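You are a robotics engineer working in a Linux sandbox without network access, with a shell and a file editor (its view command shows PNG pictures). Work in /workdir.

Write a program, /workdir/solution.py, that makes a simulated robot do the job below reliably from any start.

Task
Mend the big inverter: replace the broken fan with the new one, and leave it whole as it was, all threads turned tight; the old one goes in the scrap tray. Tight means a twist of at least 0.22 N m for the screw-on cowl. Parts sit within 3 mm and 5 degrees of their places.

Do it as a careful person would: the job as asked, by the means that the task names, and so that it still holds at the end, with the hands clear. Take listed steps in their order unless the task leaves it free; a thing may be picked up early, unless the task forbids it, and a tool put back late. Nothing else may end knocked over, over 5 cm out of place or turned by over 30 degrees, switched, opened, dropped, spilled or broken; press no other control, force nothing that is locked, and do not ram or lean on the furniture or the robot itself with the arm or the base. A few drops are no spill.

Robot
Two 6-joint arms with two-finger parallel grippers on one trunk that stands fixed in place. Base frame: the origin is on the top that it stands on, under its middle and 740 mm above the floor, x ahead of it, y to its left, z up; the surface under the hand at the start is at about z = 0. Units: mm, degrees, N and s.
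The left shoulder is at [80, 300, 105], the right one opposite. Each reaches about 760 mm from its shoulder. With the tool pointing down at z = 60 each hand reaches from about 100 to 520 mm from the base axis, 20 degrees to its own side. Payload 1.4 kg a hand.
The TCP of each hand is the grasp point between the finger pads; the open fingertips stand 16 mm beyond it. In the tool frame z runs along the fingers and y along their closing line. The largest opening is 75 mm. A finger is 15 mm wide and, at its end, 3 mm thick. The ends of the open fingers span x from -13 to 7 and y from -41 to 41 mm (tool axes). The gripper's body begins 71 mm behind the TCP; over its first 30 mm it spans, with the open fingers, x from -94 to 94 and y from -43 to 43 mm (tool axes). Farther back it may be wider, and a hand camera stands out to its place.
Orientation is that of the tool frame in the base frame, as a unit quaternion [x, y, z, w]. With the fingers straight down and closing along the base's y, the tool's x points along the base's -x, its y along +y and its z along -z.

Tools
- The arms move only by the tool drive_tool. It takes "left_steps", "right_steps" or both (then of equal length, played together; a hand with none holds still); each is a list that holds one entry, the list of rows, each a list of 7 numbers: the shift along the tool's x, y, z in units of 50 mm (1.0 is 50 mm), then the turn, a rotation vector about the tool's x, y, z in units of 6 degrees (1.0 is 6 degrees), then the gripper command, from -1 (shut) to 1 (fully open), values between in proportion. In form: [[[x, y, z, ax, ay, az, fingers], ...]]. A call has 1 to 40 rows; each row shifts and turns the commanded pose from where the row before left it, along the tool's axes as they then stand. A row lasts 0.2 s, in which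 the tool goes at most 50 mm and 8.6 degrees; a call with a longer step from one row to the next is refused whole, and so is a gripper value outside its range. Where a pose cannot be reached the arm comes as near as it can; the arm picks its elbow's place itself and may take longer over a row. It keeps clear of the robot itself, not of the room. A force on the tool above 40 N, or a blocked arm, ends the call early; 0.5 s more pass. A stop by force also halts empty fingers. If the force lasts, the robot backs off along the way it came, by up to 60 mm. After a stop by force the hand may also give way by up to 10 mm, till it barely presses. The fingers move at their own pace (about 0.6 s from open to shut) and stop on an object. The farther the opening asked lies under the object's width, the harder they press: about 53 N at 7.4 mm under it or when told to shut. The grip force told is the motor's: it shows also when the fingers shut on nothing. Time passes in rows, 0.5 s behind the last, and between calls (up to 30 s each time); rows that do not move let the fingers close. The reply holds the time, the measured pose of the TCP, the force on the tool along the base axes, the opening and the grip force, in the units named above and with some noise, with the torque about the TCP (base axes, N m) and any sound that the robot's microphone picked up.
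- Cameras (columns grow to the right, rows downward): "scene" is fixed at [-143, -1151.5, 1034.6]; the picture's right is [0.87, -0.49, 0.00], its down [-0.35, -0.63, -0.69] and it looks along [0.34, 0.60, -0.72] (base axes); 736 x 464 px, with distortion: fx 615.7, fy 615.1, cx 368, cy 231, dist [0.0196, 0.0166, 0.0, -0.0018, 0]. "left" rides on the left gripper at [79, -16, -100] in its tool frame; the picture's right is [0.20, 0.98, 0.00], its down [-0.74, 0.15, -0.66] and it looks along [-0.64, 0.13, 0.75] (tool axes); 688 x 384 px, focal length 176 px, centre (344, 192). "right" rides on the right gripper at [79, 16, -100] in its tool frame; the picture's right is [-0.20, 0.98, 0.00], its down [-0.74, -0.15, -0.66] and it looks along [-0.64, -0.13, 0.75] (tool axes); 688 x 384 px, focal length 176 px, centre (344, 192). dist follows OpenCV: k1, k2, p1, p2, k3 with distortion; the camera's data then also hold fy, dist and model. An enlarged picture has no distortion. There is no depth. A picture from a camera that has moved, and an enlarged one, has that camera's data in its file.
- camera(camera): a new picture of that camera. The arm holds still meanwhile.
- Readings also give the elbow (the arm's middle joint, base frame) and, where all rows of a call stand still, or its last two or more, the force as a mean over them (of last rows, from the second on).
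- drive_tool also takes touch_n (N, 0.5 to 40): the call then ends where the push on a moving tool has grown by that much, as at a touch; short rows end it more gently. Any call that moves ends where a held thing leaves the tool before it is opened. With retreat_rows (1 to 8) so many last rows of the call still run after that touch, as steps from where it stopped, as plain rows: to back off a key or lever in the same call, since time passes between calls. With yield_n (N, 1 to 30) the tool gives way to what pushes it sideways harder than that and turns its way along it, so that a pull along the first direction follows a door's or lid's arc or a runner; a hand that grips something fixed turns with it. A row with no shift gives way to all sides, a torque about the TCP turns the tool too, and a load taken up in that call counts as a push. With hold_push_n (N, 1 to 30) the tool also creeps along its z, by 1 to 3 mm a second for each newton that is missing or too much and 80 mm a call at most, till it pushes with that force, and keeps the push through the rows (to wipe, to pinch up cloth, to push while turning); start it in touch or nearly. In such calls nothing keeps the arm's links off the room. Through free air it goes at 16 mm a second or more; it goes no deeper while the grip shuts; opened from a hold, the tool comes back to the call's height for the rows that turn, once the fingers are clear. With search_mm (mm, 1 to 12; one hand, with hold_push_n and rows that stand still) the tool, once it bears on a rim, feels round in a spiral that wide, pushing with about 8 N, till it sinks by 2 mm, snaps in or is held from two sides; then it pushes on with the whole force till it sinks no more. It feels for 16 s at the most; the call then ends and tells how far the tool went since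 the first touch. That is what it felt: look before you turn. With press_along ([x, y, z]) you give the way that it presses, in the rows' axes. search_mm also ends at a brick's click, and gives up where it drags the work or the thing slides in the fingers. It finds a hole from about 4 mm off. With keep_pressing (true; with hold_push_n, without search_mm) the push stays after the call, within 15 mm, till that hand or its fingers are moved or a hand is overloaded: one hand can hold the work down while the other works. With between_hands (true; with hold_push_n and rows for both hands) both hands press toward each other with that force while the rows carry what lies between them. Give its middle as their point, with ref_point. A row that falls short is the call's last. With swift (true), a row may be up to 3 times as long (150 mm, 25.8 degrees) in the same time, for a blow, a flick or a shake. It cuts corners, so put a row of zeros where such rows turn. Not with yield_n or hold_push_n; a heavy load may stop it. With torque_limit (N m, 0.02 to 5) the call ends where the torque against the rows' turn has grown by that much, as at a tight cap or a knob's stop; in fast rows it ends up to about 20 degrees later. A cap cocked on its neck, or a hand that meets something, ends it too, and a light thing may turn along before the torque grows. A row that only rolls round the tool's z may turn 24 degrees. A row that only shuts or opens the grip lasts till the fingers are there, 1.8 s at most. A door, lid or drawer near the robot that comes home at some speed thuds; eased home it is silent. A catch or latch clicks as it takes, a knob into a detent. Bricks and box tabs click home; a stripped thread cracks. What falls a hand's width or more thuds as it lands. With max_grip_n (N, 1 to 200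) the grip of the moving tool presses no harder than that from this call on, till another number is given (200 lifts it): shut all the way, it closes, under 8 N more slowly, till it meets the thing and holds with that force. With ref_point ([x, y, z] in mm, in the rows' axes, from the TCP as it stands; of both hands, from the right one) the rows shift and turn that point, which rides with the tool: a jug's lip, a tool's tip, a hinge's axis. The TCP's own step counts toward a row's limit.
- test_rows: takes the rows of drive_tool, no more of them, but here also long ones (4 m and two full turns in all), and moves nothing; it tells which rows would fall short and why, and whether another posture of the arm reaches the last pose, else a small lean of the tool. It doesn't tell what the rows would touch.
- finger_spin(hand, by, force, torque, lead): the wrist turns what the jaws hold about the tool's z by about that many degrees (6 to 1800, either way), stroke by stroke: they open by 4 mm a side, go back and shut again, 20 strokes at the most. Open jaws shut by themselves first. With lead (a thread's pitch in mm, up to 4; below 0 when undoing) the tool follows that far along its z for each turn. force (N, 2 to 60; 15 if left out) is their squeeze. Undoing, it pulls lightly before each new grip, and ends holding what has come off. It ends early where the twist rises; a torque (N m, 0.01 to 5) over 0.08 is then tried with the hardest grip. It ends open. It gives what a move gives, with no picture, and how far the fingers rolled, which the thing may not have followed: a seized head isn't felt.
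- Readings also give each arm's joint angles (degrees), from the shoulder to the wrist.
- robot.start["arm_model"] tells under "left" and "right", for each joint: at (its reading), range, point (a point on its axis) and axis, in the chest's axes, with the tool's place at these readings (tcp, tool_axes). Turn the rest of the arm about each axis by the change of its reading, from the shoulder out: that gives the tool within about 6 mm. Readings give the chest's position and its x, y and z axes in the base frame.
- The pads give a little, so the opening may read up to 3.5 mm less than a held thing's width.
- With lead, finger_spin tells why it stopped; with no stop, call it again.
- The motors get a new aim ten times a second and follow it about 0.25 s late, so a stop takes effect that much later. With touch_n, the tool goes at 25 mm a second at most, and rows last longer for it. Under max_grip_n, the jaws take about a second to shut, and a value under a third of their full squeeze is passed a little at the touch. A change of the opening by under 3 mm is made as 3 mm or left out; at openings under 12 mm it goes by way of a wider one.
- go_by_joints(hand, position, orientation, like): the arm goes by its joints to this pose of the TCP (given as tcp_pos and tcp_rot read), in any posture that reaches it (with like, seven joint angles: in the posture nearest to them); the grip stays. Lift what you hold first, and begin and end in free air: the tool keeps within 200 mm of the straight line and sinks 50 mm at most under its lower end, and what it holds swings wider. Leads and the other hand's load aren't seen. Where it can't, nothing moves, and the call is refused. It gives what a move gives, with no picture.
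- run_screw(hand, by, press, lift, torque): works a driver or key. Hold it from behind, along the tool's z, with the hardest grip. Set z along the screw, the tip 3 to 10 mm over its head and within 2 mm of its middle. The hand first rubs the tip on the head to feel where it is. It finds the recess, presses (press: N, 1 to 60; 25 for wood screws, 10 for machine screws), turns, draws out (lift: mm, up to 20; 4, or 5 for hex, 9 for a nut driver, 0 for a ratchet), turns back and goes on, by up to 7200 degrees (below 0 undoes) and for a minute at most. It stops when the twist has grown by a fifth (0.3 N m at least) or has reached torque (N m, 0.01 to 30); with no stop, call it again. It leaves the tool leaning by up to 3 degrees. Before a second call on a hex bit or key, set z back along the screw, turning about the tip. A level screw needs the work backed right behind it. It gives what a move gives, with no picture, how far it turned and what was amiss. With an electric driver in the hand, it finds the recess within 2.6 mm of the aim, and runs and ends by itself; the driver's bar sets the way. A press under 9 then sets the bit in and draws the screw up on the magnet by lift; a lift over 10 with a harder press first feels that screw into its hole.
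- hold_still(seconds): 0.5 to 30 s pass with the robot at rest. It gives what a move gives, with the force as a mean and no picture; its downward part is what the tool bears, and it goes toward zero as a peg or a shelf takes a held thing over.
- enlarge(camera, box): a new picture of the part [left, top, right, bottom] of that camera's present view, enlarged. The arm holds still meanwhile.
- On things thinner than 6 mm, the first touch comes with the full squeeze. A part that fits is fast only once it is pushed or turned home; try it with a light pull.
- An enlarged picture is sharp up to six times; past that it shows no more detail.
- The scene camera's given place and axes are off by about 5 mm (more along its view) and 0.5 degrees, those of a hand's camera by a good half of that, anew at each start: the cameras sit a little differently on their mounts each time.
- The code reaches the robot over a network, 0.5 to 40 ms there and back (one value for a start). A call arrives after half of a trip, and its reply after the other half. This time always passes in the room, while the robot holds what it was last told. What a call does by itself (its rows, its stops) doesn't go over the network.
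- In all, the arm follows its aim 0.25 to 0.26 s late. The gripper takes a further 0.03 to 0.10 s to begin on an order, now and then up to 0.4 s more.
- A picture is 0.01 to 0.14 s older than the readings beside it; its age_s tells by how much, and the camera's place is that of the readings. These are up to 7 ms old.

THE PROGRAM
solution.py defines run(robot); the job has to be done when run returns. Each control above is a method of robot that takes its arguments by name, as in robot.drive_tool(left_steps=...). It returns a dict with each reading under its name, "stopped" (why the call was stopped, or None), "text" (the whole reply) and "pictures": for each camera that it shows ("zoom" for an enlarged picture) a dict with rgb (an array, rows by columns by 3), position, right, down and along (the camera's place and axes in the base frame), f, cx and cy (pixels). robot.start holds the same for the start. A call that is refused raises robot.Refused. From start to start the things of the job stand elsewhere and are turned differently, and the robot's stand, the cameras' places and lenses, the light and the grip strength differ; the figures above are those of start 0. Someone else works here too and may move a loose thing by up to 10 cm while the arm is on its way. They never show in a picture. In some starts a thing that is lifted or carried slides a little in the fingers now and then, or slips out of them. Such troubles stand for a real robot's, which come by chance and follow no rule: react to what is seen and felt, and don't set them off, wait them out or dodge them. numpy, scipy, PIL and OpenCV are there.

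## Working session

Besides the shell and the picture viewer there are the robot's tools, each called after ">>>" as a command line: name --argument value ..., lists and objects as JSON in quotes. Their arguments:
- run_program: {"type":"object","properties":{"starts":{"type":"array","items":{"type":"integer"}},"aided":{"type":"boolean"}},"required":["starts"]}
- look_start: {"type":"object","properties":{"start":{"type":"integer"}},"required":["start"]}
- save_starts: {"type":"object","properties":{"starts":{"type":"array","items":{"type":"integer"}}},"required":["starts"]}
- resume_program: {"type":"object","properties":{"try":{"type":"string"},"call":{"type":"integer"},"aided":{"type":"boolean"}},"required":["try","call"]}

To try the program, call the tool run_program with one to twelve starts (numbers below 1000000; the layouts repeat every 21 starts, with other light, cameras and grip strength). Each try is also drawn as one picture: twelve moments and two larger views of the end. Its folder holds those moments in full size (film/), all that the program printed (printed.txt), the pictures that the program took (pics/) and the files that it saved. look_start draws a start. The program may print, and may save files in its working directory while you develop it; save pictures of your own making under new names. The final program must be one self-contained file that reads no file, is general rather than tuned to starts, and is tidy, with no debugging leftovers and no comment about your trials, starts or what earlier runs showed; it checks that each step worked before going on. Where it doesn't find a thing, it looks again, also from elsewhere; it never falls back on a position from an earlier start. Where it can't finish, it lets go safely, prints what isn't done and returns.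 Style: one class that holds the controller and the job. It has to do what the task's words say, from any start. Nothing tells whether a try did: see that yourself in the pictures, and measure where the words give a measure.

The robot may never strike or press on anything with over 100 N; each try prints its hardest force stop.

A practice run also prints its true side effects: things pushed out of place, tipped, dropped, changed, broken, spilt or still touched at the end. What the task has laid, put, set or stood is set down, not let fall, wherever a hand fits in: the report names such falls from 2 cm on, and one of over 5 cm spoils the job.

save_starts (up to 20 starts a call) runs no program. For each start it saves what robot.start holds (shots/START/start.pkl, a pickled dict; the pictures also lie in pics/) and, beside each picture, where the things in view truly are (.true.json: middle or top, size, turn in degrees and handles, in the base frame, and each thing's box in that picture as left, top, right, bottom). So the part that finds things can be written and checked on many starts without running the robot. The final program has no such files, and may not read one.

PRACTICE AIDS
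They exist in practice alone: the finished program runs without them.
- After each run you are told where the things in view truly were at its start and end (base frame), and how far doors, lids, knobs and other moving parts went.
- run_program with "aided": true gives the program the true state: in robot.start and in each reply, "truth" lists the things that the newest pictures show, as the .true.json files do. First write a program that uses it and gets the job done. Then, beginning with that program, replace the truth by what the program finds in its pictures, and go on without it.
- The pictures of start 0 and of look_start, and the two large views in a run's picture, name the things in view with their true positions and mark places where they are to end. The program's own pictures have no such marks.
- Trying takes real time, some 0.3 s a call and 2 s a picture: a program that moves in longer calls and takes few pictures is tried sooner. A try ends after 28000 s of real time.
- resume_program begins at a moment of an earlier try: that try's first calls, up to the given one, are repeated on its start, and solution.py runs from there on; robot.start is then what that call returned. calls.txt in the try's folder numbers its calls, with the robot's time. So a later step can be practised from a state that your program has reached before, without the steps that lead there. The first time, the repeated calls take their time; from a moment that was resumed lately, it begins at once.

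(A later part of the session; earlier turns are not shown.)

```bash
cd /workdir && cat src/part1.py
```

```text
"""Mend the big inverter: cowl off, filter out, change the fan, filter in, cowl on tight.

Lengths are in mm and angles in degrees. A pose is a 4 x 4 matrix. The frame of a thing lies in
the middle of its underside, x along its grip bar; that of the inverter lies under its neck.
"""
from types import SimpleNamespace as Record

import cv2
import numpy as np
from numpy.lib.stride_tricks import sliding_window_view
from scipy.ndimage import gaussian_filter1d, maximum_filter
from scipy.optimize import least_squares
from scipy.spatial import ConvexHull
from scipy.spatial.distance import cdist
from scipy.spatial.transform import Rotation

X, Y, Z = np.eye(3)
ZERO = np.zeros(3)


def frame(position=(0, 0, 0), axes=np.eye(3)):
    pose = np.eye(4)
    pose[:3, :3], pose[:3, 3] = axes, position
    return pose


def shift(x, y, z):
    return frame((x, y, z))


def turn(vector):
    return frame(axes=Rotation.from_rotvec(vector, degrees=True).as_matrix())


def upright(x, y, z, yaw):
    return shift(x, y, z) @ turn(yaw * Z)


def nudged(pose, step):
    """The pose shifted by step[:3] and turned about its own origin by step[3:]."""
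    return frame(pose[:3, 3] + step[:3], turn(step[3:])[:3, :3] @ pose[:3, :3])


def gap(start, end):
    """The step that nudges one pose to another."""
    spin = Rotation.from_matrix(end[:3, :3] @ start[:3, :3].T).as_rotvec(degrees=True)
    return np.r_[end[:3, 3] - start[:3, 3], spin]


def placed(pose, points):
    """Points of a frame, or of each in a stack of frames, in the frame that the pose is given in."""
    return points @ np.swapaxes(pose[..., :3, :3], -1, -2) + pose[..., None, :3, 3]


def heading(pose):
    return np.degrees(np.arctan2(pose[1, 0], pose[0, 0]))


def lean(pose):
    return np.degrees(np.arccos(np.clip(pose[2, 2], -1, 1)))


def wrapped(angle, period=360):
    return (angle + period / 2) % period - period / 2


def length(vectors):
    return np.linalg.norm(vectors, axis=-1)


def grid(*ranges):
    return np.stack(np.meshgrid(*ranges, indexing="ij"), -1).reshape(-1, len(ranges)).astype(float)


def around(half, step):
    return step * np.arange(-round(half / step), round(half / step) + 1)


def solid(corners):
    """A convex body, as its corners and the planes of its faces."""
    corners = np.array(corners, float)
    return Record(corners=corners, planes=np.unique(ConvexHull(corners).equations.round(5), axis=0))


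def block(xs, ys, zs):
    return solid(grid(xs, ys, zs))


def drum(radii, zs, angles=range(0, 360, 20), middle=(0, 0)):
    radius, angle, z = grid(radii, np.radians(angles), zs).T
    return solid(np.c_[middle[0] + radius * np.cos(angle), middle[1] + radius * np.sin(angle), z])


def wall(inner, outer, zs):
    return [drum((inner, outer), zs, (angle, angle + 15, angle + 30)) for angle in range(0, 360, 30)]


def edge(start, end, lighter, faces=(Z, Z), count=1):
    """Samples of an edge: point, direction, way to its lighter side, two normals that must face the camera."""
    start, end = np.array(start, float), np.array(end, float)
    return np.array([[start + (end - start) * (i + 0.5) / count, (end - start) / length(end - start), lighter, *faces]
                     for i in range(count)])


def tinted(tint, *edges):
    """Edges with a sixth row: the weights of red, green and blue by which one side is lighter (0: either)."""
    edges = np.vstack(edges)
    return np.concatenate([edges, np.tile(tint, (len(edges), 1, 1))], axis=1)


def spun(count, *edges):
    """Edges repeated evenly round z."""
    return np.vstack([np.vstack(edges) @ turn(360 * i / count * Z)[:3, :3].T for i in range(count)])


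def circle(radius, z, lighter, face=Z, count=48):
    return spun(count, edge((radius, -1, z), (radius, 1, z), lighter, (face, face)))


def outline(half_x, half_y, z, outward, facing=0, step=4, corner=2):
    """A rectangle, lighter outside (outward 1) or inside (-1), of walls that face the camera (1) or not (-1)."""
    return spun(2, *[edge(out * side - along * (half - corner) + z * Z, out * side + along * (half - corner) + z * Z,
                          outward * out, (facing * out if facing else Z, Z), round(2 * (half - corner) / step))
                     for out, side, along, half in ((X, half_x, Y, half_y), (Y, half_y, X, half_x))])


def silhouette(half, height, outward):
    """The outline of a square box against what lies behind it."""
    uprights = [edge((half, side * half, 2), (half, side * half, height - 2), outward * side * Y, (X, -side * Y), 7)
                for side in (1, -1)]
    return np.vstack([outline(half, half, height, outward, -1), outline(half, half, 0, outward, 1), spun(4, *uprights)])


def stripes(count, inner, outer, half_width, z, samples):
    return spun(count, *[edge((inner, side * half_width, z), (outer, side * half_width, z), -side * Y, count=samples)
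                         for side in (1, -1)])


def box_lines(half_x, half_y, low, high, step=1):
    """The twelve edges of a box, each as its own set of samples."""
    lines = [((x, -half_y, z), (x, half_y, z)) for x in (-half_x, half_x) for z in (low, high)]
    lines += [((-half_x, y, z), (half_x, y, z)) for y in (-half_y, half_y) for z in (low, high)]
    lines += [((x, y, low), (x, y, high)) for x in (-half_x, half_x) for y in (-half_y, half_y)]
    return [edge(start, end, (1, 1, 1), (ZERO, ZERO), round(length(np.subtract(end, start))))[2:-2:step]
            for start, end in lines]


def cup_form(radius, top, yaws, marks, *edges):
    """A cup with its mouth down, as it looks from any side; the marks tell how it is turned."""
    flanks = [edge((radius, 0, 2), (radius, 0, top - 2), X, (turn(-side * Z)[:3, 0], -turn(side * Z)[:3, 0]), top // 5)
              for side in (3.2, -3.2)]
    rings = [circle(radius, 0, X, ZERO, 64), circle(radius - 4, 0, X, -Z, 64), circle(radius - 4, top - 4, X, -Z),
             circle(radius - 0.6, top - 0.6, X, ZERO, 64)]
    return Record(edges=tinted(ZERO, spun(72, *flanks), *rings, *edges), marks=tinted(ZERO, *marks), yaws=yaws,
                  turns=range(0, 360, 6), sides=range(0, 360, 30), half=radius, hollow=True, rests=[(180, 0)],
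                  solids=[drum([radius], (top - 4, top)), *wall(radius - 3, radius, (0, top))])


PALE, BLUE, BROWN = (0, 0.5, 0.5), (0, 0, 1), (1.3, 0, -0.9)
RED, YELLOW, NEUTRAL = (1, -0.5, -0.5), (0.2, 0.8, -1), (-1, 0, 1)


def fan_model(hue, tones, *edges):
    hole, bar = circle(27.9, 25, X), (17.7, 5.7, 25, 40.7)
    solids = [block((-30, 30), (-30, 30), (0, 25)), block((-18, 18), (-6, 6), (25, 41))]
    form = Record(edges=tinted(ZERO, *box_lines(30, 30, 0, 25, 4), hole, circle(27.9, 0, X, -Z)), solids=solids[:1],
                  marks=tinted(ZERO, *box_lines(*bar, 3), spun(2, edge((-26, 2.5, 0), (26, 2.5, 0), Y, (-Z, -Z), 14))),
                  yaws=np.arange(0, 90, 15), turns=range(0, 360, 90), sides=range(0, 360, 90), half=30, hollow=False,
                  rests=[*grid([90], range(0, 360, 90)), *grid([127], (0, 180)), *grid([146], (90, 270))])
    return Record(
        top=25, height=41, radius=34, span=42, period=180, likeness=90, hue=hue, tones=tones, bar=box_lines(*bar),
        edges=np.vstack([tinted(PALE, hole[abs(hole[:, 0, 1]) > 8]), *edges]), solids=solids, form=form,
        entry=86, seat=55, rest=57, hold=35.5, widths=(12, 36), grips=range(0, 360, 90), rise=50)


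def inverter_model():
    body = [block((-178, -31), (-78, 78), (0, 85)), block((31, 88), (-78, 78), (0, 85)),
            block((-31, 31), (31, 78), (0, 85)), block((-31, 31), (-78, -31), (0, 85))]
    lid = outline(125, 75.6, 85, -1, 0, 10)
    lid[:, 0, 0] -= 45
    edges = tinted(RED, lid, outline(35, 35, 85, 1), circle(50.3, 98, X, -X, 96), circle(50.3, 85, X, X, 96))
    return Record(top=85, radius=70, span=62, period=360, likeness=360, hue=None, bar=[], edges=edges,
                  solids=body + wall(46.7, 50.3, (85, 98)))


MODELS = {
    "inverter": inverter_model(),
    "cowl": Record(
        top=44, height=64, radius=55, span=55, period=180, likeness=18, hue=NEUTRAL, tones=(0, 1),
        bar=box_lines(23.7, 6.7, 44, 63.7),
        edges=tinted(PALE, stripes(20, 31.5, 48.5, 2.25, 44, 3), circle(30, 44, X, Z, 20), circle(50, 44, -X, Z, 20)),
        solids=[drum([55], (0, 44)), block((-24, 24), (-7, 7), (44, 64))],
        form=cup_form(55, 44, (0, 6, 12), box_lines(23.7, 6.7, 44, 63.7, 2), stripes(20, 31.5, 48.5, 2.25, 44, 3)),
        entry=98, seat=86, rest=92, hold=55.5, widths=(14, 48), grips=range(0, 360, 90), rise=42),
    "filter": Record(
        top=19, height=34, radius=45, span=45, period=60, likeness=60, hue=(-0.6, 0, 1), tones=(0.75, 9), bar=[],
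        edges=tinted(PALE, stripes(6, 11, 39, 1.6, 19.8, 6), circle(40.9, 19, X), circle(45.1, 19, -X, -X)),
        solids=[drum([45], (0, 19)), drum([9], (19, 34))],
        form=cup_form(45, 19, (0, 15, 30, 45), [circle(9, 34, X, ZERO, 16)],
                      stripes(6, 11, 39, 1.6, 19.8, 5), circle(41, 19, X)),
        entry=98, seat=85, rest=85, hold=30, widths=(17, 17), grips=range(0, 360, 30), rise=36),
    "old fan": fan_model(NEUTRAL, (0.3, 9), tinted(BLUE, silhouette(30, 25, -1))),
    "new fan": fan_model((-1.5, 0, 1), (0, 1), tinted(BROWN, silhouette(30, 25, 1)),
                         tinted(PALE, outline(30, 30, 24.6, -1, 1))),
    "tray": Record(
        top=30, radius=60, span=90, period=180, likeness=180, hue=(0, 1, -1), bar=[],
        edges=tinted(YELLOW, outline(70, 60, 30, -1, -1, 6, 10), outline(68, 58, 1, -1, 1, 6, 10)),
        solids=[block((-68, 68), (-58, 58), (1, 4))] + [block((s * 66, s * 68), (-58, 58), (1, 30)) for s in (1, -1)]
        + [block((-68, 68), (s * 56, s * 58), (1, 30)) for s in (1, -1)]),
}


def middle_of(model, pose):
    return pose[:3, 3] + model.top / 2 * pose[:3, 2]


def finger_points(opening, sides=(1, -1)):
    depth, back, out, side = grid(np.linspace(0, 1, 5), (0, 0.5, 1), (0, 1), sides).T
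    return np.c_[5 - back * (12.5 + 63.5 * depth), side * (opening / 2 + out * (3.5 + 20.5 * depth)), 17 - 75 * depth]


def finger_solids(opening):
    return [solid(finger_points(opening, [side])) for side in (1, -1)]


def finger_shape(opening, camera_side):
    """The outlines of the far and the near fingertip, as the hand's camera sees them."""
    outlines = {-1: [(-25.1, 0.6, -5.1), (-7.2, 0.8, 16.6), (4.6, 1.05, 16.8), (4.7, 2.75, 16.8), (3.9, 6, 4.3),
                     (2.95, 9.05, -7.4)],
                1: [(-24.8, 0.75, -4.9), (-5.75, 0.65, 17.6), (4.1, 1.5, 16.45), (4.15, 3.2, 16.45), (3.8, 5.85, 4.25),
                    (2.75, 8.55, -7.5)]}
    edges = []
    for nearness, corners in outlines.items():
        side = nearness * camera_side
        corners = (np.array(corners) + (0, opening / 2, 0)) * (1, side, 1)
        lighter = (-side * Y, -side * Y, Z, side * Y, side * Y)
        for start, end, way, count in zip(corners, corners[1:], lighter, (10, 4, 2, 6, 6)):
            edges.append(edge(start + 0.1 * (end - start), end - 0.1 * (end - start), way, (-Z, -Z), count))
    return Record(edges=tinted((1, 0, 0), *edges), solids=[])


def camera_pose(picture):
    axes = Rotation.from_matrix(np.array([picture["right"], picture["down"], picture["along"]]).T).as_matrix()
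    return frame(picture["position"], axes)


def view_of(picture, pose):
    return Record(rgb=np.asarray(picture["rgb"], np.float32), pose=pose, dist=picture.get("dist"),
                  focal=np.array([picture["f"], picture.get("fy", picture["f"])]),
                  centre=np.array([picture["cx"], picture["cy"]]))


def project(view, points):
    local = (points - view.pose[:3, 3]) @ view.pose[:3, :3]
    flat = local[..., :2] / np.maximum(local[..., 2:], 1)
    if view.dist is not None:
        square = np.minimum((flat ** 2).sum(-1, keepdims=True), 4)
        flat = flat * (1 + square * (view.dist[0] + square * view.dist[1]))
    return flat * view.focal + view.centre


def pixels_per_mm(view, point):
    return view.focal[0] / max((point - view.pose[:3, 3]) @ view.pose[:3, 2], 30)


def sample(image, pixels, outside=0.0):
    """The image at rows and columns of pixel places."""
    pixels = np.clip(pixels, -9, 9999).astype(np.float32)
    return np.concatenate([cv2.remap(image, part, None, cv2.INTER_LINEAR, borderValue=(outside,) * 4)
                           for part in np.array_split(pixels, len(pixels) // 30000 + 1)])


def hidden(eye, points, bodies):
    """Which points lie behind one of the bodies, a list of (pose, solid, slack)."""
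    covered = np.zeros(len(points), bool)
    for pose, body, slack in bodies:
        normals = body.planes[:, :3] @ pose[:3, :3].T
        height = (points - pose[:3, 3]) @ normals.T + body.planes[:, 3] - slack
        rate = (eye - points) @ normals.T + 1e-9
        enters = np.where(rate < 0, -height / rate, 0).max(1)
        leaves = np.where(rate > 0, -height / rate, 1).min(1)
        covered |= np.maximum(enters, 0) < np.minimum(leaves, 1)
    return covered


def visible(view, pose, shape, bodies=()):
    """The samples of a shape's edges that neither it nor other bodies hide."""
    rays = np.linalg.solve(pose, view.pose[:, 3])[:3] - shape.edges[:, 0]
    faces = shape.edges[:, 3:5]
    edges = shape.edges[((rays[:, None] * faces).sum(2) >= 0.01 * length(rays)[:, None] * length(faces)).all(1)]
    points, bodies = placed(pose, edges[:, 0]), [(pose, part, -0.8) for part in shape.solids] + list(bodies)
    pixels = project(view, points)
    inside = ((pixels > 4) & (pixels < np.array(view.rgb.shape[1::-1]) - 5)).all(1)
    return edges[inside & ~hidden(view.pose[:3, 3], points, bodies)]


def edge_pixels(view, pose, edges):
    """Where the samples fall in the picture, and the unit steps across to their lighter sides."""
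    pixels, ahead, aside = (project(view, placed(pose, edges[:, 0] + 0.1 * way)) for way in (0, edges[:, 1], edges[:, 2]))
    across = (ahead - pixels)[:, ::-1] * (-1, 1)
    across *= (np.sign((across * (aside - pixels)).sum(1)) / (length(across) + 1e-12))[:, None]
    return pixels, across


def slope_fields(view, blur):
    """The slopes of each colour along the picture's rows and columns, as shares of the brightness."""
    smooth = cv2.GaussianBlur(view.rgb, (0, 0), blur)
    return [np.gradient(smooth, axis=axis) * np.float32(blur) / (smooth.mean(2, keepdims=True) + 15) for axis in (1, 0)]


def match(view, fields, pose, shape, offsets, bodies=()):
    """How well (up to 1) the edges lie on the picture's slopes, for the pose shifted by each of the offsets."""
    edges = visible(view, pose, shape, bodies)
    if len(edges) < 6:
        return np.zeros(len(offsets))
    across = edge_pixels(view, pose, edges)[1]
    pixels = project(view, placed(pose, edges[:, 0]) + offsets[:, None])
    right, down = (np.einsum("ijk,jk->ij", sample(field, pixels), edges[:, 5]) for field in fields)
    return ((right * across[:, 0] + down * across[:, 1]) / (np.hypot(right, down) + 0.06)).sum(1) / (len(edges) + 6)


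def find_edges(view, pose, edges, reach):
    """For each sample the nearby point of the picture where it gets lighter fastest, and how clearly."""
    pixels, across = edge_pixels(view, pose, edges)
    steps = around(reach + 3, 0.5)
    lines = pixels[:, None] + steps[:, None] * across[:, None]
    colours = np.mean([sample(view.rgb, lines + side * across[:, None, ::-1] * (-1, 1)) for side in around(2, 1)], 0)
    slopes = 2 * gaussian_filter1d(colours, 1.8, axis=1, order=1)
    slopes = (slopes * edges[:, None, 5]).sum(2) if edges[:, 5].any() else length(slopes) / 1.7
    favoured = slopes * np.exp(-0.35 * (steps / reach) ** 2)
    best, row = favoured[:, 6:-6].argmax(1) + 6, np.arange(len(edges))
    before, peak, after = (slopes[row, best + i] for i in (-1, 0, 1))
    offset = steps[best] + 0.25 * np.clip((before - after) / np.minimum(before - 2 * peak + after, -1e-6), -2, 2)
    clarity = peak / (colours[row, best].mean(1) + 15) * (peak + 0.2 >= np.maximum(before, after))
    return pixels + offset[:, None] * across, across, np.clip((clarity - 0.008) / 0.04, 0, 1)


def fit(view, pose, shape, spread, bodies=(), reach=3.0):
    """Fit a shape to a picture, from a pose that is known to within spread (six values).

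    Gives the pose, the share of the visible samples that lie on an edge, and their number.
    """
    prior, firmness = pose, np.diag(np.array(spread, float) ** -2)
    scale = pixels_per_mm(view, placed(pose, shape.edges[:, 0]).mean(0))
    for span in np.maximum([reach * scale, 0.7 * reach * scale, 0.4 * reach * scale, 3, 2], 2):
        shown = visible(view, pose, shape, bodies)
        if len(shown) < 12:
            return prior, 0.0, 0
        found, across, clarity = find_edges(view, pose, shown, span)
        for narrowing in (2, 3, 4.5, 6):
            points = placed(pose, shown[:, 0])
            pixels = project(view, points)
            misses = ((found - pixels) * across).sum(1)
            rates = np.stack([((project(view, points + 0.01 * way) - pixels) * across).sum(1) for way in (X, Y, Z)], 1)
            rates = 100 * np.c_[rates, np.radians(np.cross(points - pose[:3, 3], rates))]
            noise = max(0.8, span / narrowing)
            weighted = rates.T * clarity / (1 + (misses / noise) ** 2) ** 2 / noise ** 2
            pose = nudged(pose, np.linalg.solve(weighted @ rates + firmness,
                                                weighted @ misses + firmness @ gap(pose, prior)))
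    good = (abs(misses) < max(1.2, 0.4 * scale)) & (clarity > 0.1)
    return pose, good.mean(), int(good.sum())


def blobs(view, model, z, xs, ys, step=4.0):
    """Places, best first, where a patch of the thing's hue and size stands out on all sides."""
    xs, ys = (np.arange(low - 120, high + 120, step) for low, high in (xs, ys))
    points = grid(xs, ys, [z + model.top]).reshape(len(xs), len(ys), 3)
    hues = cv2.GaussianBlur(np.log(view.rgb + 8) @ np.float32(model.hue), (0, 0), 1)
    plan = sample(hues, project(view, points), np.nan)
    plan[np.isnan(plan)] = np.median(hues)
    x, y = np.meshgrid(*[around(1.6 * model.radius + 16, step)] * 2, indexing="ij")
    radius, sector = np.hypot(x, y), np.arctan2(y, x) // (np.pi / 4) % 8
    ring = (radius > 1.6 * model.radius) & (radius < 1.6 * model.radius + 16)
    inner, *outer = (cv2.filter2D(plan, -1, (mask / mask.sum()).astype(np.float32))
                     for mask in [radius < 0.9 * model.radius] + [ring & (sector == i) for i in range(8)])
    contrast = inner - np.sort(outer, axis=0)[2:7].mean(0)
    border = round(120 / step)
    peaks = (contrast == maximum_filter(contrast, round(model.radius / step))) & (contrast > 0.04)
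    peaks[:border] = peaks[-border:] = peaks[:, :border] = peaks[:, -border:] = False
    order = np.argsort(-contrast[peaks])
    return points[peaks][order] - model.top * Z, contrast[peaks][order]


def bar_evidence(view, pose, model, bodies):
    """How clearly the picture shows lines, lighter or darker, where the grip bar has its edges."""
    total, step = 0.0, pixels_per_mm(view, pose[:3, 3] + model.top * Z) / 4
    for line in model.bar:
        shown = visible(view, pose, Record(edges=line, solids=model.solids), bodies)
        if len(shown) > 3:
            pixels, across = edge_pixels(view, pose, shown)
            grey = sample(view.rgb, pixels[:, None] + around(8, 1)[:, None] * step * across[:, None]).mean(2)
            slopes = gaussian_filter1d(np.log(grey + 10), 1.5, axis=1, order=1)[:, 4:-4]
            agreement = abs((slopes / (abs(slopes) + 0.005)).mean(0)).max()
            total += length(pixels[-1] - pixels[0]) * (agreement - 0.4)
    return total


def recognise(view, model, guesses, offsets, spread, bodies=(), enough=0.6):
    """The thing's pose, fitted from the likeliest of the shifted guesses, or None where it isn't there."""
    fields = slope_fields(view, max(1.3 * pixels_per_mm(view, guesses[0][:3, 3] + model.top * Z), 1))
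    scores = np.array([match(view, fields, guess, model, offsets, bodies) for guess in guesses])
    turns, fits = np.array([gap(guesses[0], guess)[3:] for guess in guesses]), []
    for _ in range(4):
        guess, offset = np.unravel_index(scores.argmax(), scores.shape)
        pose = shift(*offsets[offset]) @ guesses[guess]
        for reach in (3, 2):
            pose, share, count = fit(view, pose, model, spread, bodies, reach)
        fits.append((share * count / (count + 6), share >= enough and count >= 22, pose))
        if share > 0.85 and count > 40:
            break
        scores[np.ix_(length(turns - turns[guess]) < 9, length(offsets - offsets[offset]) < 5)] = -1
    _, found, pose = max(fits, key=lambda entry: entry[0])
    return pose if found else None


def along_bar(view, pose, model, bodies):
    """Of the turns in which a thing's body looks alike, that which its grip bar shows."""
    turns = [pose @ turn(angle * Z) for angle in range(0, model.period, model.likeness)]
    return max(turns, key=lambda turned: bar_evidence(view, turned, model, bodies))


def grain(view, blur):
    """The direction of the picture's sharp edges, whichever side is lighter, as cosine and sine of twice their angle."""
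    blur = max(blur, 1)
    right, down = (fine - broad / 3 for fine, broad in zip(slope_fields(view, blur), slope_fields(view, 3 * blur)))
    strength = (right ** 2 + down ** 2).mean(2, keepdims=True) + 0.012 ** 2
    return np.dstack([(right ** 2 - down ** 2).mean(2), 2 * (right * down).mean(2)]) / strength


def edge_grain(view, pose, edges):
    """Where the samples fall in the picture, the grain they should find there, and weights that undo their crowding."""
    pixels, across = edge_pixels(view, pose, edges)
    apart = cdist(pixels, pixels) / pixels_per_mm(view, pose[:3, 3])
    return pixels, np.c_[across[:, 0] ** 2 - across[:, 1] ** 2, 2 * across.prod(1)], 1 / np.maximum(1 - apart / 5, 0).sum(1)


def likely_attitudes(view, model, middle):
    """Out of all attitudes of a thing near a point, the distinct poses that suit the picture best."""
    scale, reach, trials = pixels_per_mm(view, middle), 11, []
    cell, ray = 3 * scale, (middle - view.pose[:3, 3]) / length(middle - view.pose[:3, 3])
    field = cv2.GaussianBlur(grain(view, 0.8 * scale), (0, 0), 2.2 * scale)
    field = cv2.resize(field, None, fx=1 / cell, fy=1 / cell, interpolation=cv2.INTER_AREA)
    windows = sliding_window_view(np.pad(field, [(reach, reach + 1)] * 2 + [(0, 0)]), [2 * reach + 1] * 2, (0, 1))
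    for index, yaw in grid(range(300), model.form.yaws):
        attitude = (upright(*middle, 137.508 * index) @ turn(np.degrees(np.arccos(1 - (index + 0.5) / 150)) * Y)
                    @ upright(0, 0, -model.top / 2, yaw))
        edges = visible(view, attitude, model.form)
        for depth in (-16, 0, 16, 32):
            pose = frame(depth * ray) @ attitude
            pixels, ways, weights = edge_grain(view, pose, edges)
            columns, rows = np.clip((pixels + 0.5) / cell, 0, field.shape[1::-1]).astype(int).T
            scores = np.tensordot(ways * weights[:, None], windows[rows, columns], 2) / np.sqrt(weights.sum() + 10)
            offset = np.subtract(np.unravel_index(scores.argmax(), scores.shape), reach)[::-1] * cell
            trials.append((scores.max(), frame(view.pose[:3, :2] @ offset / pixels_per_mm(view, pose[:3, 3])) @ pose))
    poses = []
    for _, pose in sorted(trials, key=lambda trial: -trial[0])[:500]:
        if all(length(pose[:3, 3] - other[:3, 3]) > 15 or pose[:3, 2] @ other[:3, 2] < 0.95 for other in poses):
            poses.append(pose)
    return poses[:12]


def redness(view, points):
    """The share of the points at which the picture shows the inverter's red."""
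    colours = sample(view.rgb, project(view, points)[None])[0]
    return np.mean(colours @ RED > 0.25 * colours.sum(1))


def tone(view, points):
    """How light the picture is at the points, against the whole of it; blue tells it best on the brown bench."""
    return np.median(sample(view.rgb, project(view, points)[None])[0, :, 2]) / np.median(view.rgb.mean(2))


def recognise_tumbled(view, model, guess, bodies):
    """The pose of a thing that lies in any attitude near a guess, or None; of its like turns, that nearest the guess."""
    middle = middle_of(model, guess)
    field = grain(view, 0.35 * pixels_per_mm(view, middle))
    marked = Record(edges=np.vstack([model.form.edges, model.form.marks]), solids=model.form.solids + model.solids[1:])

    def support(pose, shape):
        edges = visible(view, pose, shape, bodies)
        if len(edges) == 0:
            return 0.0, 0.0
        pixels, ways, weights = edge_grain(view, pose, edges)
        agreement = weights @ (sample(field, pixels[None])[0] * ways).sum(1)
        return agreement - 0.3 * weights.sum(), agreement / (weights.sum() + 20)

    def ranked(poses, shape):
        for reach in (4, 2.5, 1.5):
            poses = [fit(view, pose, shape, [10] * 6, bodies, reach)[0] for pose in poses]
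        return sorted(poses, key=lambda pose: support(pose, shape), reverse=True)

    def by_marks(pose):
        turns = [pose @ flip @ turn(angle * Z) for flip in (np.eye(4), shift(0, 0, model.top) @ turn(180 * Y))
                 for angle in model.form.turns]
        return max(turns, key=lambda turned: support(turned, marked)[0] - 0.03 * length(gap(guess, turned)[3:]))

    best = ranked(map(by_marks, ranked([guess, *likely_attitudes(view, model, middle)], model.form)[:5]), marked)[0]
    for steps in np.random.default_rng(0).normal(0, 4, (4, 10, 6)):
        best = ranked([best, *(nudged(best, step) for step in steps)], marked)[0]
    best = by_marks(best)
    return best if support(best, marked)[1] > 0.48 else None
```

```bash
cd /workdir && cat src/part2.py src/tail.py src/resume.py dev/rs.sh dev/build.sh dev/sum.sh dev/b2.sh; cat dev/sim.py
```

```text
FLIP = turn(180 * Y)


def arm_lengths(model, chest):
    """The arm's base and link vectors, read off its model at the posture with the tool straight down."""
    joints, pose, points = (0, 1, 3, 4, 5, 6), np.eye(4), []
    for joint, angle in zip(joints, (0, 0, 90, 90, 90, 0)):
        point, axis = np.array(model["point"][joint]), np.array(model["axis"][joint])
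        points.append(placed(pose, point[None])[0])
        pose = pose @ frame(point) @ turn(axis / length(axis) * (angle - model["at"][joint])) @ frame(-point)
    tcp = placed(pose, np.array([model["tcp"]]))[0]
    base, wrist = points[0] * (1, 1, 0), np.r_[points[5][:2], points[4][2]]
    links = np.diff([base, *points[1:4], wrist], axis=0) * (1, 0, 1)
    limits = np.array(model["range"], float)[list(joints)]
    limits[0], limits[2, 0] = np.array([-1, 1]) * abs(limits[0]).min(), 26
    return Record(base=base + chest, links=links, offset=(tcp - wrist) * (-1, 0, -1), limits=limits)


def skeleton(build, joints):
    """The places of the base, the shoulder, the elbow and the two wrist joints, for rows of joint angles."""
    q = np.atleast_2d(joints)
    pitches = np.cumsum(np.c_[np.zeros(len(q)), q[:, 1:4] - (0, 90, 90)], axis=1)
    links = [Rotation.from_euler("ZY", np.c_[q[:, 0], pitch], degrees=True).apply(link)
             for pitch, link in zip(pitches.T, build.links)]
    return build.base + np.cumsum([np.zeros((len(q), 3)), *links], axis=0)


def forward(build, joints):
    """The tool's poses for rows of joint angles."""
    q = np.atleast_2d(joints)
    axes = (Rotation.from_euler("ZY", np.c_[q[:, 0], q[:, 1:4].sum(1) - 180], degrees=True)
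            * Rotation.from_euler("XZ", np.c_[90 - q[:, 4], -q[:, 5]], degrees=True)).as_matrix() @ FLIP[:3, :3]
    poses = np.tile(np.eye(4), (len(q), 1, 1))
    poses[:, :3, :3], poses[:, :3, 3] = axes, skeleton(build, q)[-1] + axes @ build.offset
    return poses


def backward(build, poses):
    """Rows of joint angles for the tool's poses; an arm that is too short is left stretched."""
    poses = np.reshape(poses, (-1, 4, 4))
    wrist = poses[:, :3, 3] - poses[:, :3, :3] @ build.offset - build.base
    swing = np.degrees(np.arctan2(wrist[:, 1], wrist[:, 0]))
    local = Rotation.from_rotvec(np.outer(-swing, Z), degrees=True).as_matrix() @ poses[:, :3, :3] @ FLIP[:3, :3]
    pitch = np.arctan2(local[:, 0, 2], local[:, 2, 2])
    side = np.degrees(np.arcsin(np.clip(local[:, 1, 2], -1, 1)))
    roll = np.degrees(np.arctan2(local[:, 1, 0], local[:, 1, 1]))
    shoulder, upper, fore, hand = build.links @ (1, 0, -1j)
    span = length(wrist[:, :2]) - 1j * wrist[:, 2] - shoulder - hand * np.exp(1j * pitch)
    bend = np.arccos(np.clip((abs(span) ** 2 - abs(upper) ** 2 - abs(fore) ** 2) / (2 * abs(upper * fore)), -1, 1))
    elbow = bend - np.angle(fore / upper)
    lift = np.angle(span / (upper + fore * np.exp(1j * elbow)))
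    lift, elbow, pitch = np.degrees([lift, elbow, pitch])
    return np.c_[swing, lift, elbow + 90, pitch - lift - elbow + 90, 90 + side, -roll]


# ---- development logging (not part of the final program)
import pickle, builtins, time, traceback
np.set_printoptions(precision=1, suppress=True, linewidth=200)
_LOG = open('log.txt', 'w', buffering=1); _S = Record(n=0, depth=0, v=0, truth={}, me=None, t0=time.time(), fits=[])
def _log(*a): builtins.print(f'[{_S.n}]' + ' ' * _S.depth, *a, file=_LOG)
def print(*a):
    _log('PRINT', *a)
    if a[0].startswith('Not done'): _log(traceback.format_exc()[-900:])
    if not a[0].startswith('Done'): builtins.print(*a); _log('  TRUTH', [(n, t['centre'][:2], t['foot_top_z'][0], t['yaw'], t['tilt']) for n, t in _S.truth.items() if 'foot_top_z' in t and n != 'leaflet'])
def _fmt(x):
    if isinstance(x, np.ndarray) and x.shape == (4, 4):
        f = x if x[2, 2] > 0 else x @ FLIP
        return f'<{x[0,3]:.1f} {x[1,3]:.1f} {x[2,3]:.1f} y{heading(f):.1f} l{lean(f):.1f}>'
    if isinstance(x, Record): return getattr(x, 'name', None) or (f'grip(w{x.width} c{x.cost:.0f} phi{180 - lean(x.pose):.0f})' if hasattr(x, 'width') else 'R')
    if isinstance(x, np.ndarray) and x.shape == (3,): return str(x)
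    if isinstance(x, float): return f'{x:.2f}'
    if isinstance(x, (tuple, list)) and len(x) < 7: return '(' + ' '.join(map(_fmt, x)) + ')'
    if isinstance(x, (str, int, bool, np.bool_)) or x is None: return str(x)
    return '.'
def _trace(name):
    f = getattr(Mender, name)
    def g(self, *a, **k):
        _S.me = self; _log(name, *map(_fmt, a)); _S.depth += 1
        try: r = f(self, *a, **k)
        finally: _S.depth -= 1
        if r is not None: _log(' =', _fmt(r))
        return r
    setattr(Mender, name, g)
for _n in 'travel approach lower look check_place study search calibrate check_load plan clasp fetch put set_down insert grip_cowl twist tighten inspect find_inverter find_fallen'.split(): _trace(_n)
_call = Mender.call
def _c(self, control, **k):
    if time.time() - _S.t0 > 1700: _log('PRINT Not done: dev time limit'); raise SystemExit
    r = _call(self, control, **k); _S.n += 1
    for t in r.get('truth', []): _S.truth[t['name']] = t
    if control == 'test_rows' and 'fall short' in r['text']: _log('   test', r['text'][:260].replace('\n', ' '))
    if control == 'drive_tool':
        arm = self.arms[0 if 'left_steps' in k else 1]; h = arm.name
        extra = [l for l in r['text'].split('\n') if not l.startswith(('left', 'right', 'chest', 'time', 'truth', 'stopped in')) or 'short' in l or 'reach' in l]
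        _log(f"   d{len(k[h + '_steps'][0])}", _fmt(self.tool(arm)), 'e', gap(arm.command, arm.reading), 'F', r[h + '_force'], 'Tz', arm.torque, 'o', arm.opening, 'STOP ' + r['stopped'][11:17] + r['stopped'][30:70] if r['stopped'] else '', extra or '')
    return r
Mender.call = _c
_fit = fit
def fit(view, pose, edges, spread, bodies=(), reach=3.0):
    r = _fit(view, pose, edges, spread, bodies, reach); _S.fits.append(r); return r
_rec = recognise
def recognise(view, model, guesses, offsets, spread, bodies=(), *k):
    name = next(n for n, m in MODELS.items() if m.edges is model.edges); _S.v += 1; _S.fits = []
    r = _rec(view, model, guesses, offsets, spread, bodies, *k); p, share, count = max(_S.fits[1::2], key=lambda f: f[1] * f[2] / (f[2] + 6))
    if r is not None and spread is not IN_HAND: p = along_bar(view, p, model, bodies)
    T = _S.me.tool(_S.me.holder(name)) if spread is IN_HAND else np.eye(4)
    tn = {'cowl': 'screw-on cowl', 'filter': 'dust filter', 'old fan': 'broken fan', 'tray': 'scrap tray', 'inverter': 'big inverter'}.get(name, name); t = _S.truth.get(tn)
    _log(f'   v{_S.v}', name, 'OK' if r is not None else 'FAIL', _fmt(T @ p), f'{share:.2f} {count}', ('slid', gap(_S.me.holder(name).held, p)) if spread is IN_HAND else '', 'truth', t and (t['centre'][:2], t['foot_top_z'][0], t['yaw'], t['tilt']))
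    v = Record(**{**vars(view), 'rgb': cv2.imencode('.jpg', view.rgb.astype(np.uint8), [cv2.IMWRITE_JPEG_QUALITY, 97])[1]})
    pickle.dump((name, v, guesses, offsets, spread, bodies, r, p, t and {**t, 'T': T}), open(f'v{_S.v}.pkl', 'wb'))
    return r
_tum = recognise_tumbled
def recognise_tumbled(view, model, guess, bodies):
    name = next(n for n, m in MODELS.items() if m is model); _S.v += 1; r = _tum(view, model, guess, bodies); _S.fits = []
    tn = {'cowl': 'screw-on cowl', 'filter': 'dust filter', 'old fan': 'broken fan'}.get(name, name); t = _S.truth.get(tn)
    _log(f'   t{_S.v}', name, 'FAIL' if r is None else f'OK {r[:3, 3] + r[:3, 2] * model.height / 2} lean {lean(r):.0f} axis {r[:3, 2]}', 'truth', t and (t['centre'], t['tilt']))
    v = Record(**{**vars(view), 'rgb': cv2.imencode('.jpg', view.rgb.astype(np.uint8), [cv2.IMWRITE_JPEG_QUALITY, 97])[1]})
    pickle.dump((name, v, guess, None, None, bodies, r, guess if r is None else r, t), open(f'v{_S.v}.pkl', 'wb'))
    return r
_solve = Mender.solve_errors
def _s(self, arm, name, sights, tips):
    r = _solve(self, arm, name, sights, tips); _log('   errors', arm.errors, 'tips', tips, 'rms', np.sqrt((r ** 2).mean(0)).round(2).tolist(), _fmt(self.poses[name])); return r
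Mender.solve_errors = _s
_attempt = Mender.attempt
def _a(self, step, tries=7):
    pickle.dump({k: v for k, v in vars(self).items() if k != 'robot'}, open(f'state{_S.n}.pkl', 'wb')); _log('STEP', step.__name__, f'real {time.time() - _S.t0:.0f}s')
    return _attempt(self, step, tries)
Mender.attempt = _a


# ---- development: go on from a pickled state at a resumed moment
def run(robot):
    m = object.__new__(Mender)
    vars(m).update(pickle.load(open(STATE, 'rb'))); m.robot = robot; _S.me = m; m.studied = None
    now = dict(robot.start); robot.start['pictures'] = pickle.load(open(FIRST, 'rb'))['pictures']
    m.take_readings(now)
    for arm in m.arms:
        arm.command = arm.reading; arm.fingers = -1.0 if arm.opening < 5 else min(arm.opening / 37.5 - 1, 1)
    SETUP(m)
#!/bin/sh
# rs.sh RUNDIR STATE_CALL 'python body of SETUP(m)' : builds a resume solution
cd /workdir; dev/build.sh; cat src/resume.py >> solution.py
s=${1#*start}; k=$(ls runs/$1 | sed -n 's/^state\([0-9]*\).pkl/\1/p' | sort -n | awk -v n=$2 '$1<=n' | tail -1)
printf "STATE, FIRST = '/workdir/runs/$1/state$k.pkl', '/workdir/shots/$s/start.pkl'\ndef SETUP(m):\n    %s\n" "$3" >> solution.py
#!/bin/sh
cd /workdir/src; cat part1.py part2.py part3.py > /tmp/core.py
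if [ "$1" = final ]; then cp /tmp/core.py ../solution.py; else cat /tmp/core.py tail.py > ../solution.py; fi
python3 -c "import ast;ast.parse(open('/workdir/solution.py').read())"
#!/bin/sh
# one line per start of a run: setbacks with call numbers
for d in /workdir/runs/$1_start*; do echo "$(basename $d): $(grep -E 'PRINT (Setback|Not|The)' $d/log.txt | sed -E 's/ +PRINT (Setback: )?(the )?/ /' | tr '\n' ' ' | cut -c1-400)"; done
#!/bin/sh
/workdir/dev/brief.sh $1 $2 $3 | grep -v -e '\] lower' -e 'check_load' -e '\] = [-0-9.]*$' -e 'STOP row' -e '\] look' -e '\] plan' -e '\] fetch' -e set_down -e '\] = <' -e TRUTH -e '\] travel' | sed "s/('slid' array//" | cut -c1-${4:-150}
"""Kinematic dry run of set_aside for tumbled things: planner + routes, no physics."""
import sys,os; os.environ['OMP_NUM_THREADS']='1'; os.environ['OPENBLAS_NUM_THREADS']='1'; sys.path.insert(0,'/workdir/dev')
from plans import *
ATT={'cowl':[(155,90),(180,0),(90,None)],'filter':[(180,0),(157,None)],'new fan':[(90,0),(90,90),(146,90),(127,0),(-1,None)]}
class Dry(Mender):
    def call(s,c,**k): return {'text':'','stopped':None}
    def drive(s,arm,joints,*a,**k):
        if len(joints)==0: raise ValueError('empty')
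        s.low=min(s.low,s.leeway(arm,joints).min())
        arm.joints=joints[-1]; arm.reading=arm.command=forward(arm.build,arm.joints)[0]; return {'stopped':None}
    def set_fingers(s,arm,o): arm.opening=min(o,75)
    def clasp(s,arm,name,grip):
        arm.opening=grip.width; arm.grip=grip; arm.held=nudged(np.linalg.inv(grip.pose),s.rng.normal(0,1,6)*(2,0,2,0,2,0)); s.out.append(f'w{grip.width}')
    def look(s,*a): return True
    def search(s,*a): pass
    def check_load(s,arm): arm.measured=False
    def put(s,arm,place):
        name=arm.load; Mender.put(s,arm,place); s.out[-1]+=f'>{lean(place):.0f}'
        if name in s.fallen: s.poses[name]=shift(*s.rng.normal(0,8,2),0)@s.poses[name]
    def approach(s,*a):
        r=Mender.approach(s,*a); s.bad+=not r; return r
def job(a):
    s,name,k,seed=a; rng=np.random.default_rng(seed); m=mk(s); m.__class__=Dry; m.rng=rng; m.out=[]; m.bad=0; m.low=99
    m.main.calibrated=True; mod=MODELS[name]; tilt,roll=ATT[name][k]; neck=m.poses['inverter'][:3,3]
    for a in m.arms: m.drive(a,m.within_reach(a,m.post(a,0))[None])
    m.poses.pop(name,None); pts=np.vstack([p.corners for p in mod.solids])
    for _ in range(3000):
        R=turn(rng.uniform(0,360)*Z)@turn((tilt if tilt>0 else rng.uniform(20,100))*Y)@turn((rng.uniform(0,360) if roll is None else roll)*Z)
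        if tilt<0: p=frame(neck+[0,0,90+lean(R)*.08]-R[:3,2]*12.5)@R; break
        p=frame(neck+[*rng.uniform(-280,280,2),-placed(R,pts)[:,2].min()])@R
        if m.clearance(placed(p,pts),m.things()+m.furniture(m.main))>2 and m.distance(m.main,p)<500 and p[0,3]>80 and not m.on_inverter(middle_of(mod,p),20): break
    m.poses[name]=p; m.fallen={name}; t0=time.time(); d=m.distance(m.main,p); ok=0
    for _ in range(3):
        try: m.set_aside(name); ok=1; break
        except RuntimeError as e: m.out.append('!'+str(e)[:14])
    return name,k,ok,' '.join(m.out) if ok else f'{s}/{seed} r{d:.0f} @{p[0,3]:.0f},{p[1,3]:.0f} '+' '.join(m.out),time.time()-t0,m.bad
if __name__=='__main__':
    from multiprocessing import Pool; from collections import Counter
    N=int(sys.argv[1]); jobs=[(i*2%21,n,k,i*100+k) for n in (sys.argv[2:] or ATT) for k in range(len(ATT[n])) for i in range(N)]
    res=[]
    with Pool(2) as P:
        for r in P.imap_unordered(job,jobs):
            res.append(r)
            if r[4]>25: print(str(r)[:90],flush=True)
    for key in sorted({r[:2] for r in res}):
        R=[r for r in res if r[:2]==key]; print(key[0],ATT[key[0]][key[1]],sum(r[2] for r in R),'/',len(R),f'max {max(r[4] for r in R):.0f}s','refused',sum(r[5] for r in R),dict(Counter(r[3] for r in R if r[2]).most_common(6)),[r[3][:60] for r in R if not r[2]][:4])
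```

```bash
cd /workdir && cp -r src src_v6 && ls runs | tail -8 && cat dev/brief.sh && dev/b2.sh 043_start101 0 400 170 | head -120
```

```text
040_start101
040_start77
040_start80
040_start93
040_start95
040_start98
042_start101
043_start101
#!/bin/sh
# brief.sh run from to [all]
f=$(ls -d /workdir/runs/$1)/log.txt
awk -F'[][]' -v a=$2 -v b=$3 '$2>=a && $2<=b' $f | if [ -z "$4" ]; then grep -v -e '^\[[0-9]*\] *d[0-9].*o [0-9.]* *$' -e '^\[[0-9]*\] *= \(True\|False\|\.\)$'; else cat; fi | sed 's/  */ /g; s/\.0\b//g; s/, / /g' | cut -c1-190
[0] search cowl
[1] study cowl [172. 42. 0.]
[1] approach right <172 42 155 y71.8 l12>
[5] t1 cowl OK [175.2 48.2 34. ] lean 179 axis [ 0. 0. -1.] truth ([172 42 32] 180)
[5] approach right <175.1 48 155 y121.7 l12>
[9] t2 cowl OK [175.4 43.7 34.8] lean 180 axis [-0. -0. -1.] truth ([172 42 32] 180)
[9] STEP remove_cowl real 43s
[9] = (right grip(w4 c25 phi180) <230 62.5 64 y-120 l0>)
[10] approach right <200.2 90.7 72.7 y-27.8 l0.1> [ 0. 0. 32.]
[16] t3 cowl OK [175.5 46.2 35. ] lean 180 axis [-0. 0. -1.] truth ([172 42 32] 180)
[22] clasp right cowl grip(w4 c25 phi180)
[26] v4 cowl FAIL <187.8 46.2 122.5 y91 l19.7> 0.00 0 ([-10.2 0.  -17.4 -0.  -20.  0. ])) truth ([178 48] 36 98 178)
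[26] approach right <183.7 36.7 68.5 y120 l0.2> [ 0. 0. 72.]
[31] v5 cowl FAIL <224.5 68.8 153.4 y-122.3 l22> 0.00 0 ([-10.2 0.  -17.4 -0.  -20.  0. ])) truth ([223 62] 62 -116 179)
[31] put right <230 62.5 64 y-120 l0>
[49] t6 cowl OK [230.8 63.2 35.9] lean 180 axis [ 0. 0. -1.] truth ([226 63 32] 180)
[49] = (right grip(w38.72 c35 phi115) <223.7 51.6 31.5 y60 l35>)
[50] approach right <207.1 22.2 42.2 y-30 l65.2> [-14.6 -25.1 13.4]
[65] t7 cowl OK [234.6 66.5 33.3] lean 180 axis [-0. 0. -1.] truth ([226 63 32] 180)
[71] clasp right cowl grip(w38.72 c35 phi115)
[75] v8 cowl FAIL <244.2 42.8 122.5 y-138 l8.2> 0.00 0 ([-19.7 -0.  -19.4 -0.  -20.  0. ])) truth ([227 64] 41 -118 174)
[75] approach right <211.3 30.3 79.7 y149.9 l80> [ 0. 0. 72.]
[80] v9 cowl FAIL <196.6 44 105.5 y81.9 l34.9> 0.00 0 ([-19.7 -0.  -19.4 -0.  -20.  0. ])) truth ([229 59] 60 -123 41)
[80] put right <223.7 51.6 31.5 y60 l35>
[101] v10 cowl FAIL <250.2 44.2 0.8 y64.8 l0.1> 0.05 7 truth ([208 17] -8 -118 47)
[101] search cowl
[102] check_place right cowl [204. 60. 0.] <230 62.5 0 y60 l0>
[103] v11 cowl FAIL <188.4 35.1 0.1 y64 l0.1> 0.09 7 truth ([208 17] -8 -118 47)
[103] check_place right cowl [352. 84. 0.] <230 62.5 0 y60 l0>
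[104] v12 cowl FAIL <369.3 112 -0.8 y71.1 l0.5> 0.23 21 truth ([208 17] -8 -118 47)
[104] check_place right cowl [252. 228. 0.] <230 62.5 0 y60 l0>
[105] v13 cowl FAIL <265.6 211.1 0.1 y63.7 l0.5> 0.07 10 truth ([208 17] -8 -118 47)
[106] check_place None cowl [216. 16. 0.] <230 62.5 0 y60 l0>
[107] v14 cowl FAIL <220.3 7.6 -0.2 y77.6 l0.3> 0.24 32 truth ([208 17] -8 -118 47)
[107] check_place None cowl [376. 216. 0.] <230 62.5 0 y60 l0>
[108] v15 cowl FAIL <357.4 208.2 -0.3 y69.8 l0> 0.22 17 truth ([208 17] -8 -118 47)
[108] check_place None cowl [ 480. -752. 0.] <230 62.5 0 y60 l0>
[109] v16 cowl FAIL <464.8 -748.9 1.4 y71.6 l0.3> 0.07 10 truth ([208 17] -8 -118 47)
[109] approach right <103.9 -135.7 205 y75 l12>
[114] check_place right cowl [264. 88. 0.] <230 62.5 0 y60 l0>
[115] v17 cowl FAIL <273.4 98.3 -0.9 y66.7 l0.2> 0.11 9 truth ([265 97] -20 38 155)
[115] check_place right cowl [288. -72. 0.] <230 62.5 0 y60 l0>
[116] v18 cowl FAIL <296.9 -91.1 -1.3 y69.8 l0.1> 0.13 11 truth ([265 97] -20 38 155)
[116] check_place right cowl [ 264. -136. 0.] <230 62.5 0 y60 l0>
[117] v19 cowl FAIL <284 -156.9 0.5 y67.5 l0.1> 0.12 8 truth ([265 97] -20 38 155)
[118] check_place None cowl [276. 100. 0.] <230 62.5 0 y60 l0>
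[119] v20 cowl FAIL <283.5 124.7 -1.2 y78.7 l0.1> 0.15 15 truth ([265 97] -20 38 155)
[119] check_place None cowl [376. 224. 0.] <230 62.5 0 y60 l0>
[120] v21 cowl FAIL <378.4 227.4 1 y63.8 l0.1> 0.22 20 truth ([265 97] -20 38 155)
[120] check_place None cowl [ 68. -216. 0.] <230 62.5 0 y60 l0>
[121] v22 cowl FAIL <69.8 -233 0.3 y59.1 l0.1> 0.12 12 truth ([265 97] -20 38 155)
[121] approach right <190.1 -190.6 205 y40 l12>
[125] check_place right cowl [260. 96. 0.] <230 62.5 0 y60 l0>
[126] v23 cowl FAIL <263.9 89.8 0.8 y71.4 l0.1> 0.08 12 truth ([265 97] -20 38 155)
[126] check_place right cowl [ 80. 188. 0.] <230 62.5 0 y60 l0>
[127] v24 cowl FAIL <75.4 172.6 0.8 y62.6 l0.4> 0.15 21 truth ([265 97] -20 38 155)
[127] check_place right cowl [ 360. -324. 0.] <230 62.5 0 y60 l0>
[128] v25 cowl FAIL <338.5 -340.6 3 y65.5 l0.7> 0.07 11 truth ([265 97] -20 38 155)
[129] check_place None cowl [276. 108. 0.] <230 62.5 0 y60 l0>
[130] v26 cowl FAIL <278 128.5 -3.5 y74.6 l0.2> 0.15 14 truth ([265 97] -20 38 155)
[130] check_place None cowl [384. 216. 0.] <230 62.5 0 y60 l0>
[131] v27 cowl FAIL <369.8 225.7 -2.1 y58.8 l0.1> 0.25 20 truth ([265 97] -20 38 155)
[131] check_place None cowl [ 80. -212. 0.] <230 62.5 0 y60 l0>
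[132] v28 cowl FAIL <107.9 -237.9 0.4 y73 l0.3> 0.12 15 truth ([265 97] -20 38 155)
[132] approach right <229.9 -299.9 205 y0 l12>
[136] check_place right cowl [336. 112. 0.] <230 62.5 0 y60 l0>
[137] v29 cowl FAIL <343.6 97.2 -0.3 y69.8 l0.2> 0.12 18 truth ([265 97] -20 38 155)
[137] check_place right cowl [ 312. -292. 0.] <230 62.5 0 y60 l0>
[138] v30 cowl FAIL <338.2 -295.7 -0.4 y66.9 l0.1> 0.12 12 truth ([265 97] -20 38 155)
[138] check_place right cowl [ 224. -736. 0.] <230 62.5 0 y60 l0>
[139] v31 cowl FAIL <219.2 -732.3 -1.1 y62 l0.3> 0.06 8 truth ([265 97] -20 38 155)
[140] check_place None cowl [276. 104. 0.] <230 62.5 0 y60 l0>
[141] v32 cowl FAIL <278.7 129.4 -1.8 y71 l0.1> 0.15 14 truth ([265 97] -20 38 155)
[141] check_place None cowl [384. 216. 0.] <230 62.5 0 y60 l0>
[142] v33 cowl FAIL <369 226.2 -0 y59.3 l0.1> 0.21 16 truth ([265 97] -20 38 155)
[142] check_place None cowl [ 76. -208. 0.] <230 62.5 0 y60 l0>
[143] v34 cowl FAIL <90.5 -231.3 0.7 y75.3 l0.2> 0.10 13 truth ([265 97] -20 38 155)
[143] approach right <190.1 -409.2 205 y-40 l12>
[146] check_place right cowl [ 432. -748. 0.] <230 62.5 0 y60 l0>
[147] v35 cowl FAIL <435 -770.8 2.9 y60.9 l0> 0.05 4 truth ([265 97] -20 38 155)
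[147] check_place right cowl [ 372. -308. 0.] <230 62.5 0 y60 l0>
[148] v36 cowl FAIL <365 -297.7 -1.5 y68.9 l0.3> 0.07 7 truth ([265 97] -20 38 155)
[148] check_place right cowl [ 236. -744. 0.] <230 62.5 0 y60 l0>
[149] v37 cowl FAIL <260.2 -717.7 0.3 y71.7 l0.3> 0.11 7 truth ([265 97] -20 38 155)
[150] check_place None cowl [276. 100. 0.] <230 62.5 0 y60 l0>
[151] v38 cowl FAIL <283.2 125.8 1 y76.3 l0.1> 0.15 15 truth ([265 97] -20 38 155)
[151] check_place None cowl [380. 220. 0.] <230 62.5 0 y60 l0>
[152] v39 cowl FAIL <361.9 214.7 -0.1 y79.5 l0> 0.16 13 truth ([265 97] -20 38 155)
[152] check_place None cowl [ 80. -212. 0.] <230 62.5 0 y60 l0>
[153] v40 cowl FAIL <90.3 -231.4 1.6 y74.3 l0.1> 0.10 15 truth ([265 97] -20 38 155)
[153] approach right <103.9 -464.1 205 y-75 l12>
[156] check_place right cowl [ 392. -756. 0.] <230 62.5 0 y60 l0>
[157] v41 cowl FAIL <370.3 -774 -0.7 y63.5 l0.1> 0.06 4 truth ([265 97] -20 38 155)
[157] check_place right cowl [ 444. -768. 0.] <230 62.5 0 y60 l0>
[158] v42 cowl FAIL <424.9 -786.6 -0.8 y67.1 l0> 0.02 2 truth ([265 97] -20 38 155)
[158] check_place right cowl [ 124. -756. 0.] <230 62.5 0 y60 l0>
[159] v43 cowl FAIL <109.3 -748.5 -0.1 y72.5 l0.2> 0.04 5 truth ([265 97] -20 38 155)
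[160] check_place None cowl [276. 100. 0.] <230 62.5 0 y60 l0>
[161] v44 cowl FAIL <285.4 125.9 -0.8 y57.7 l0> 0.14 14 truth ([265 97] -20 38 155)
[161] check_place None cowl [380. 220. 0.] <230 62.5 0 y60 l0>
[162] v45 cowl FAIL <376.8 217.8 -0.3 y76.1 l0.1> 0.24 24 truth ([265 97] -20 38 155)
[162] check_place None cowl [ 76. -216. 0.] <230 62.5 0 y60 l0>
[163] v46 cowl FAIL <61.8 -216.7 1.4 y70.3 l0.3> 0.14 21 truth ([265 97] -20 38 155)
[165] approach left <236.1 152.3 205 y-40 l12>
[169] check_place left cowl [272. 116. 0.] <230 62.5 0 y60 l0>
[170] v47 cowl FAIL <295.5 102.9 19.3 y72.4 l3.7> 0.13 19 truth ([265 97] -20 38 155)
[170] check_place left cowl [ 368. -608. 0.] <230 62.5 0 y60 l0>
[171] v48 cowl FAIL <397.2 -606 -14.4 y61.9 l3> 0.12 15 truth ([265 97] -20 38 155)
[171] check_place left cowl [264. -72. 0.] <230 62.5 0 y60 l0>
[172] v49 cowl FAIL <269.8 -57.3 -4.3 y60.6 l2.6> 0.10 12 truth ([265 97] -20 38 155)
[173] check_place None cowl [384. 160. 0.] <230 62.5 0 y60 l0>
[174] v50 cowl FAIL <364.7 151.8 -1.7 y74.2 l0.3> 0.18 28 truth ([265 97] -20 38 155)
[174] check_place None cowl [ 76. -208. 0.] <230 62.5 0 y60 l0>
[175] v51 cowl FAIL <84.6 -215.9 0.7 y62.4 l0.2> 0.12 18 truth ([265 97] -20 38 155)
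[175] check_place None cowl [256. 152. 0.] <230 62.5 0 y60 l0>
[176] v52 cowl FAIL <229.5 162.5 0.3 y74.6 l0.1> 0.17 11 truth ([265 97] -20 38 155)
[176] approach left <119.4 77.9 205 y-75 l12>
[180] check_place left cowl [292. 100. 0.] <230 62.5 0 y60 l0>
[181] v53 cowl FAIL <283 115.6 16.6 y64 l2.5> 0.16 24 truth ([265 97] -20 38 155)
[181] check_place left cowl [ 200. -664. 0.] <230 62.5 0 y60 l0>
```

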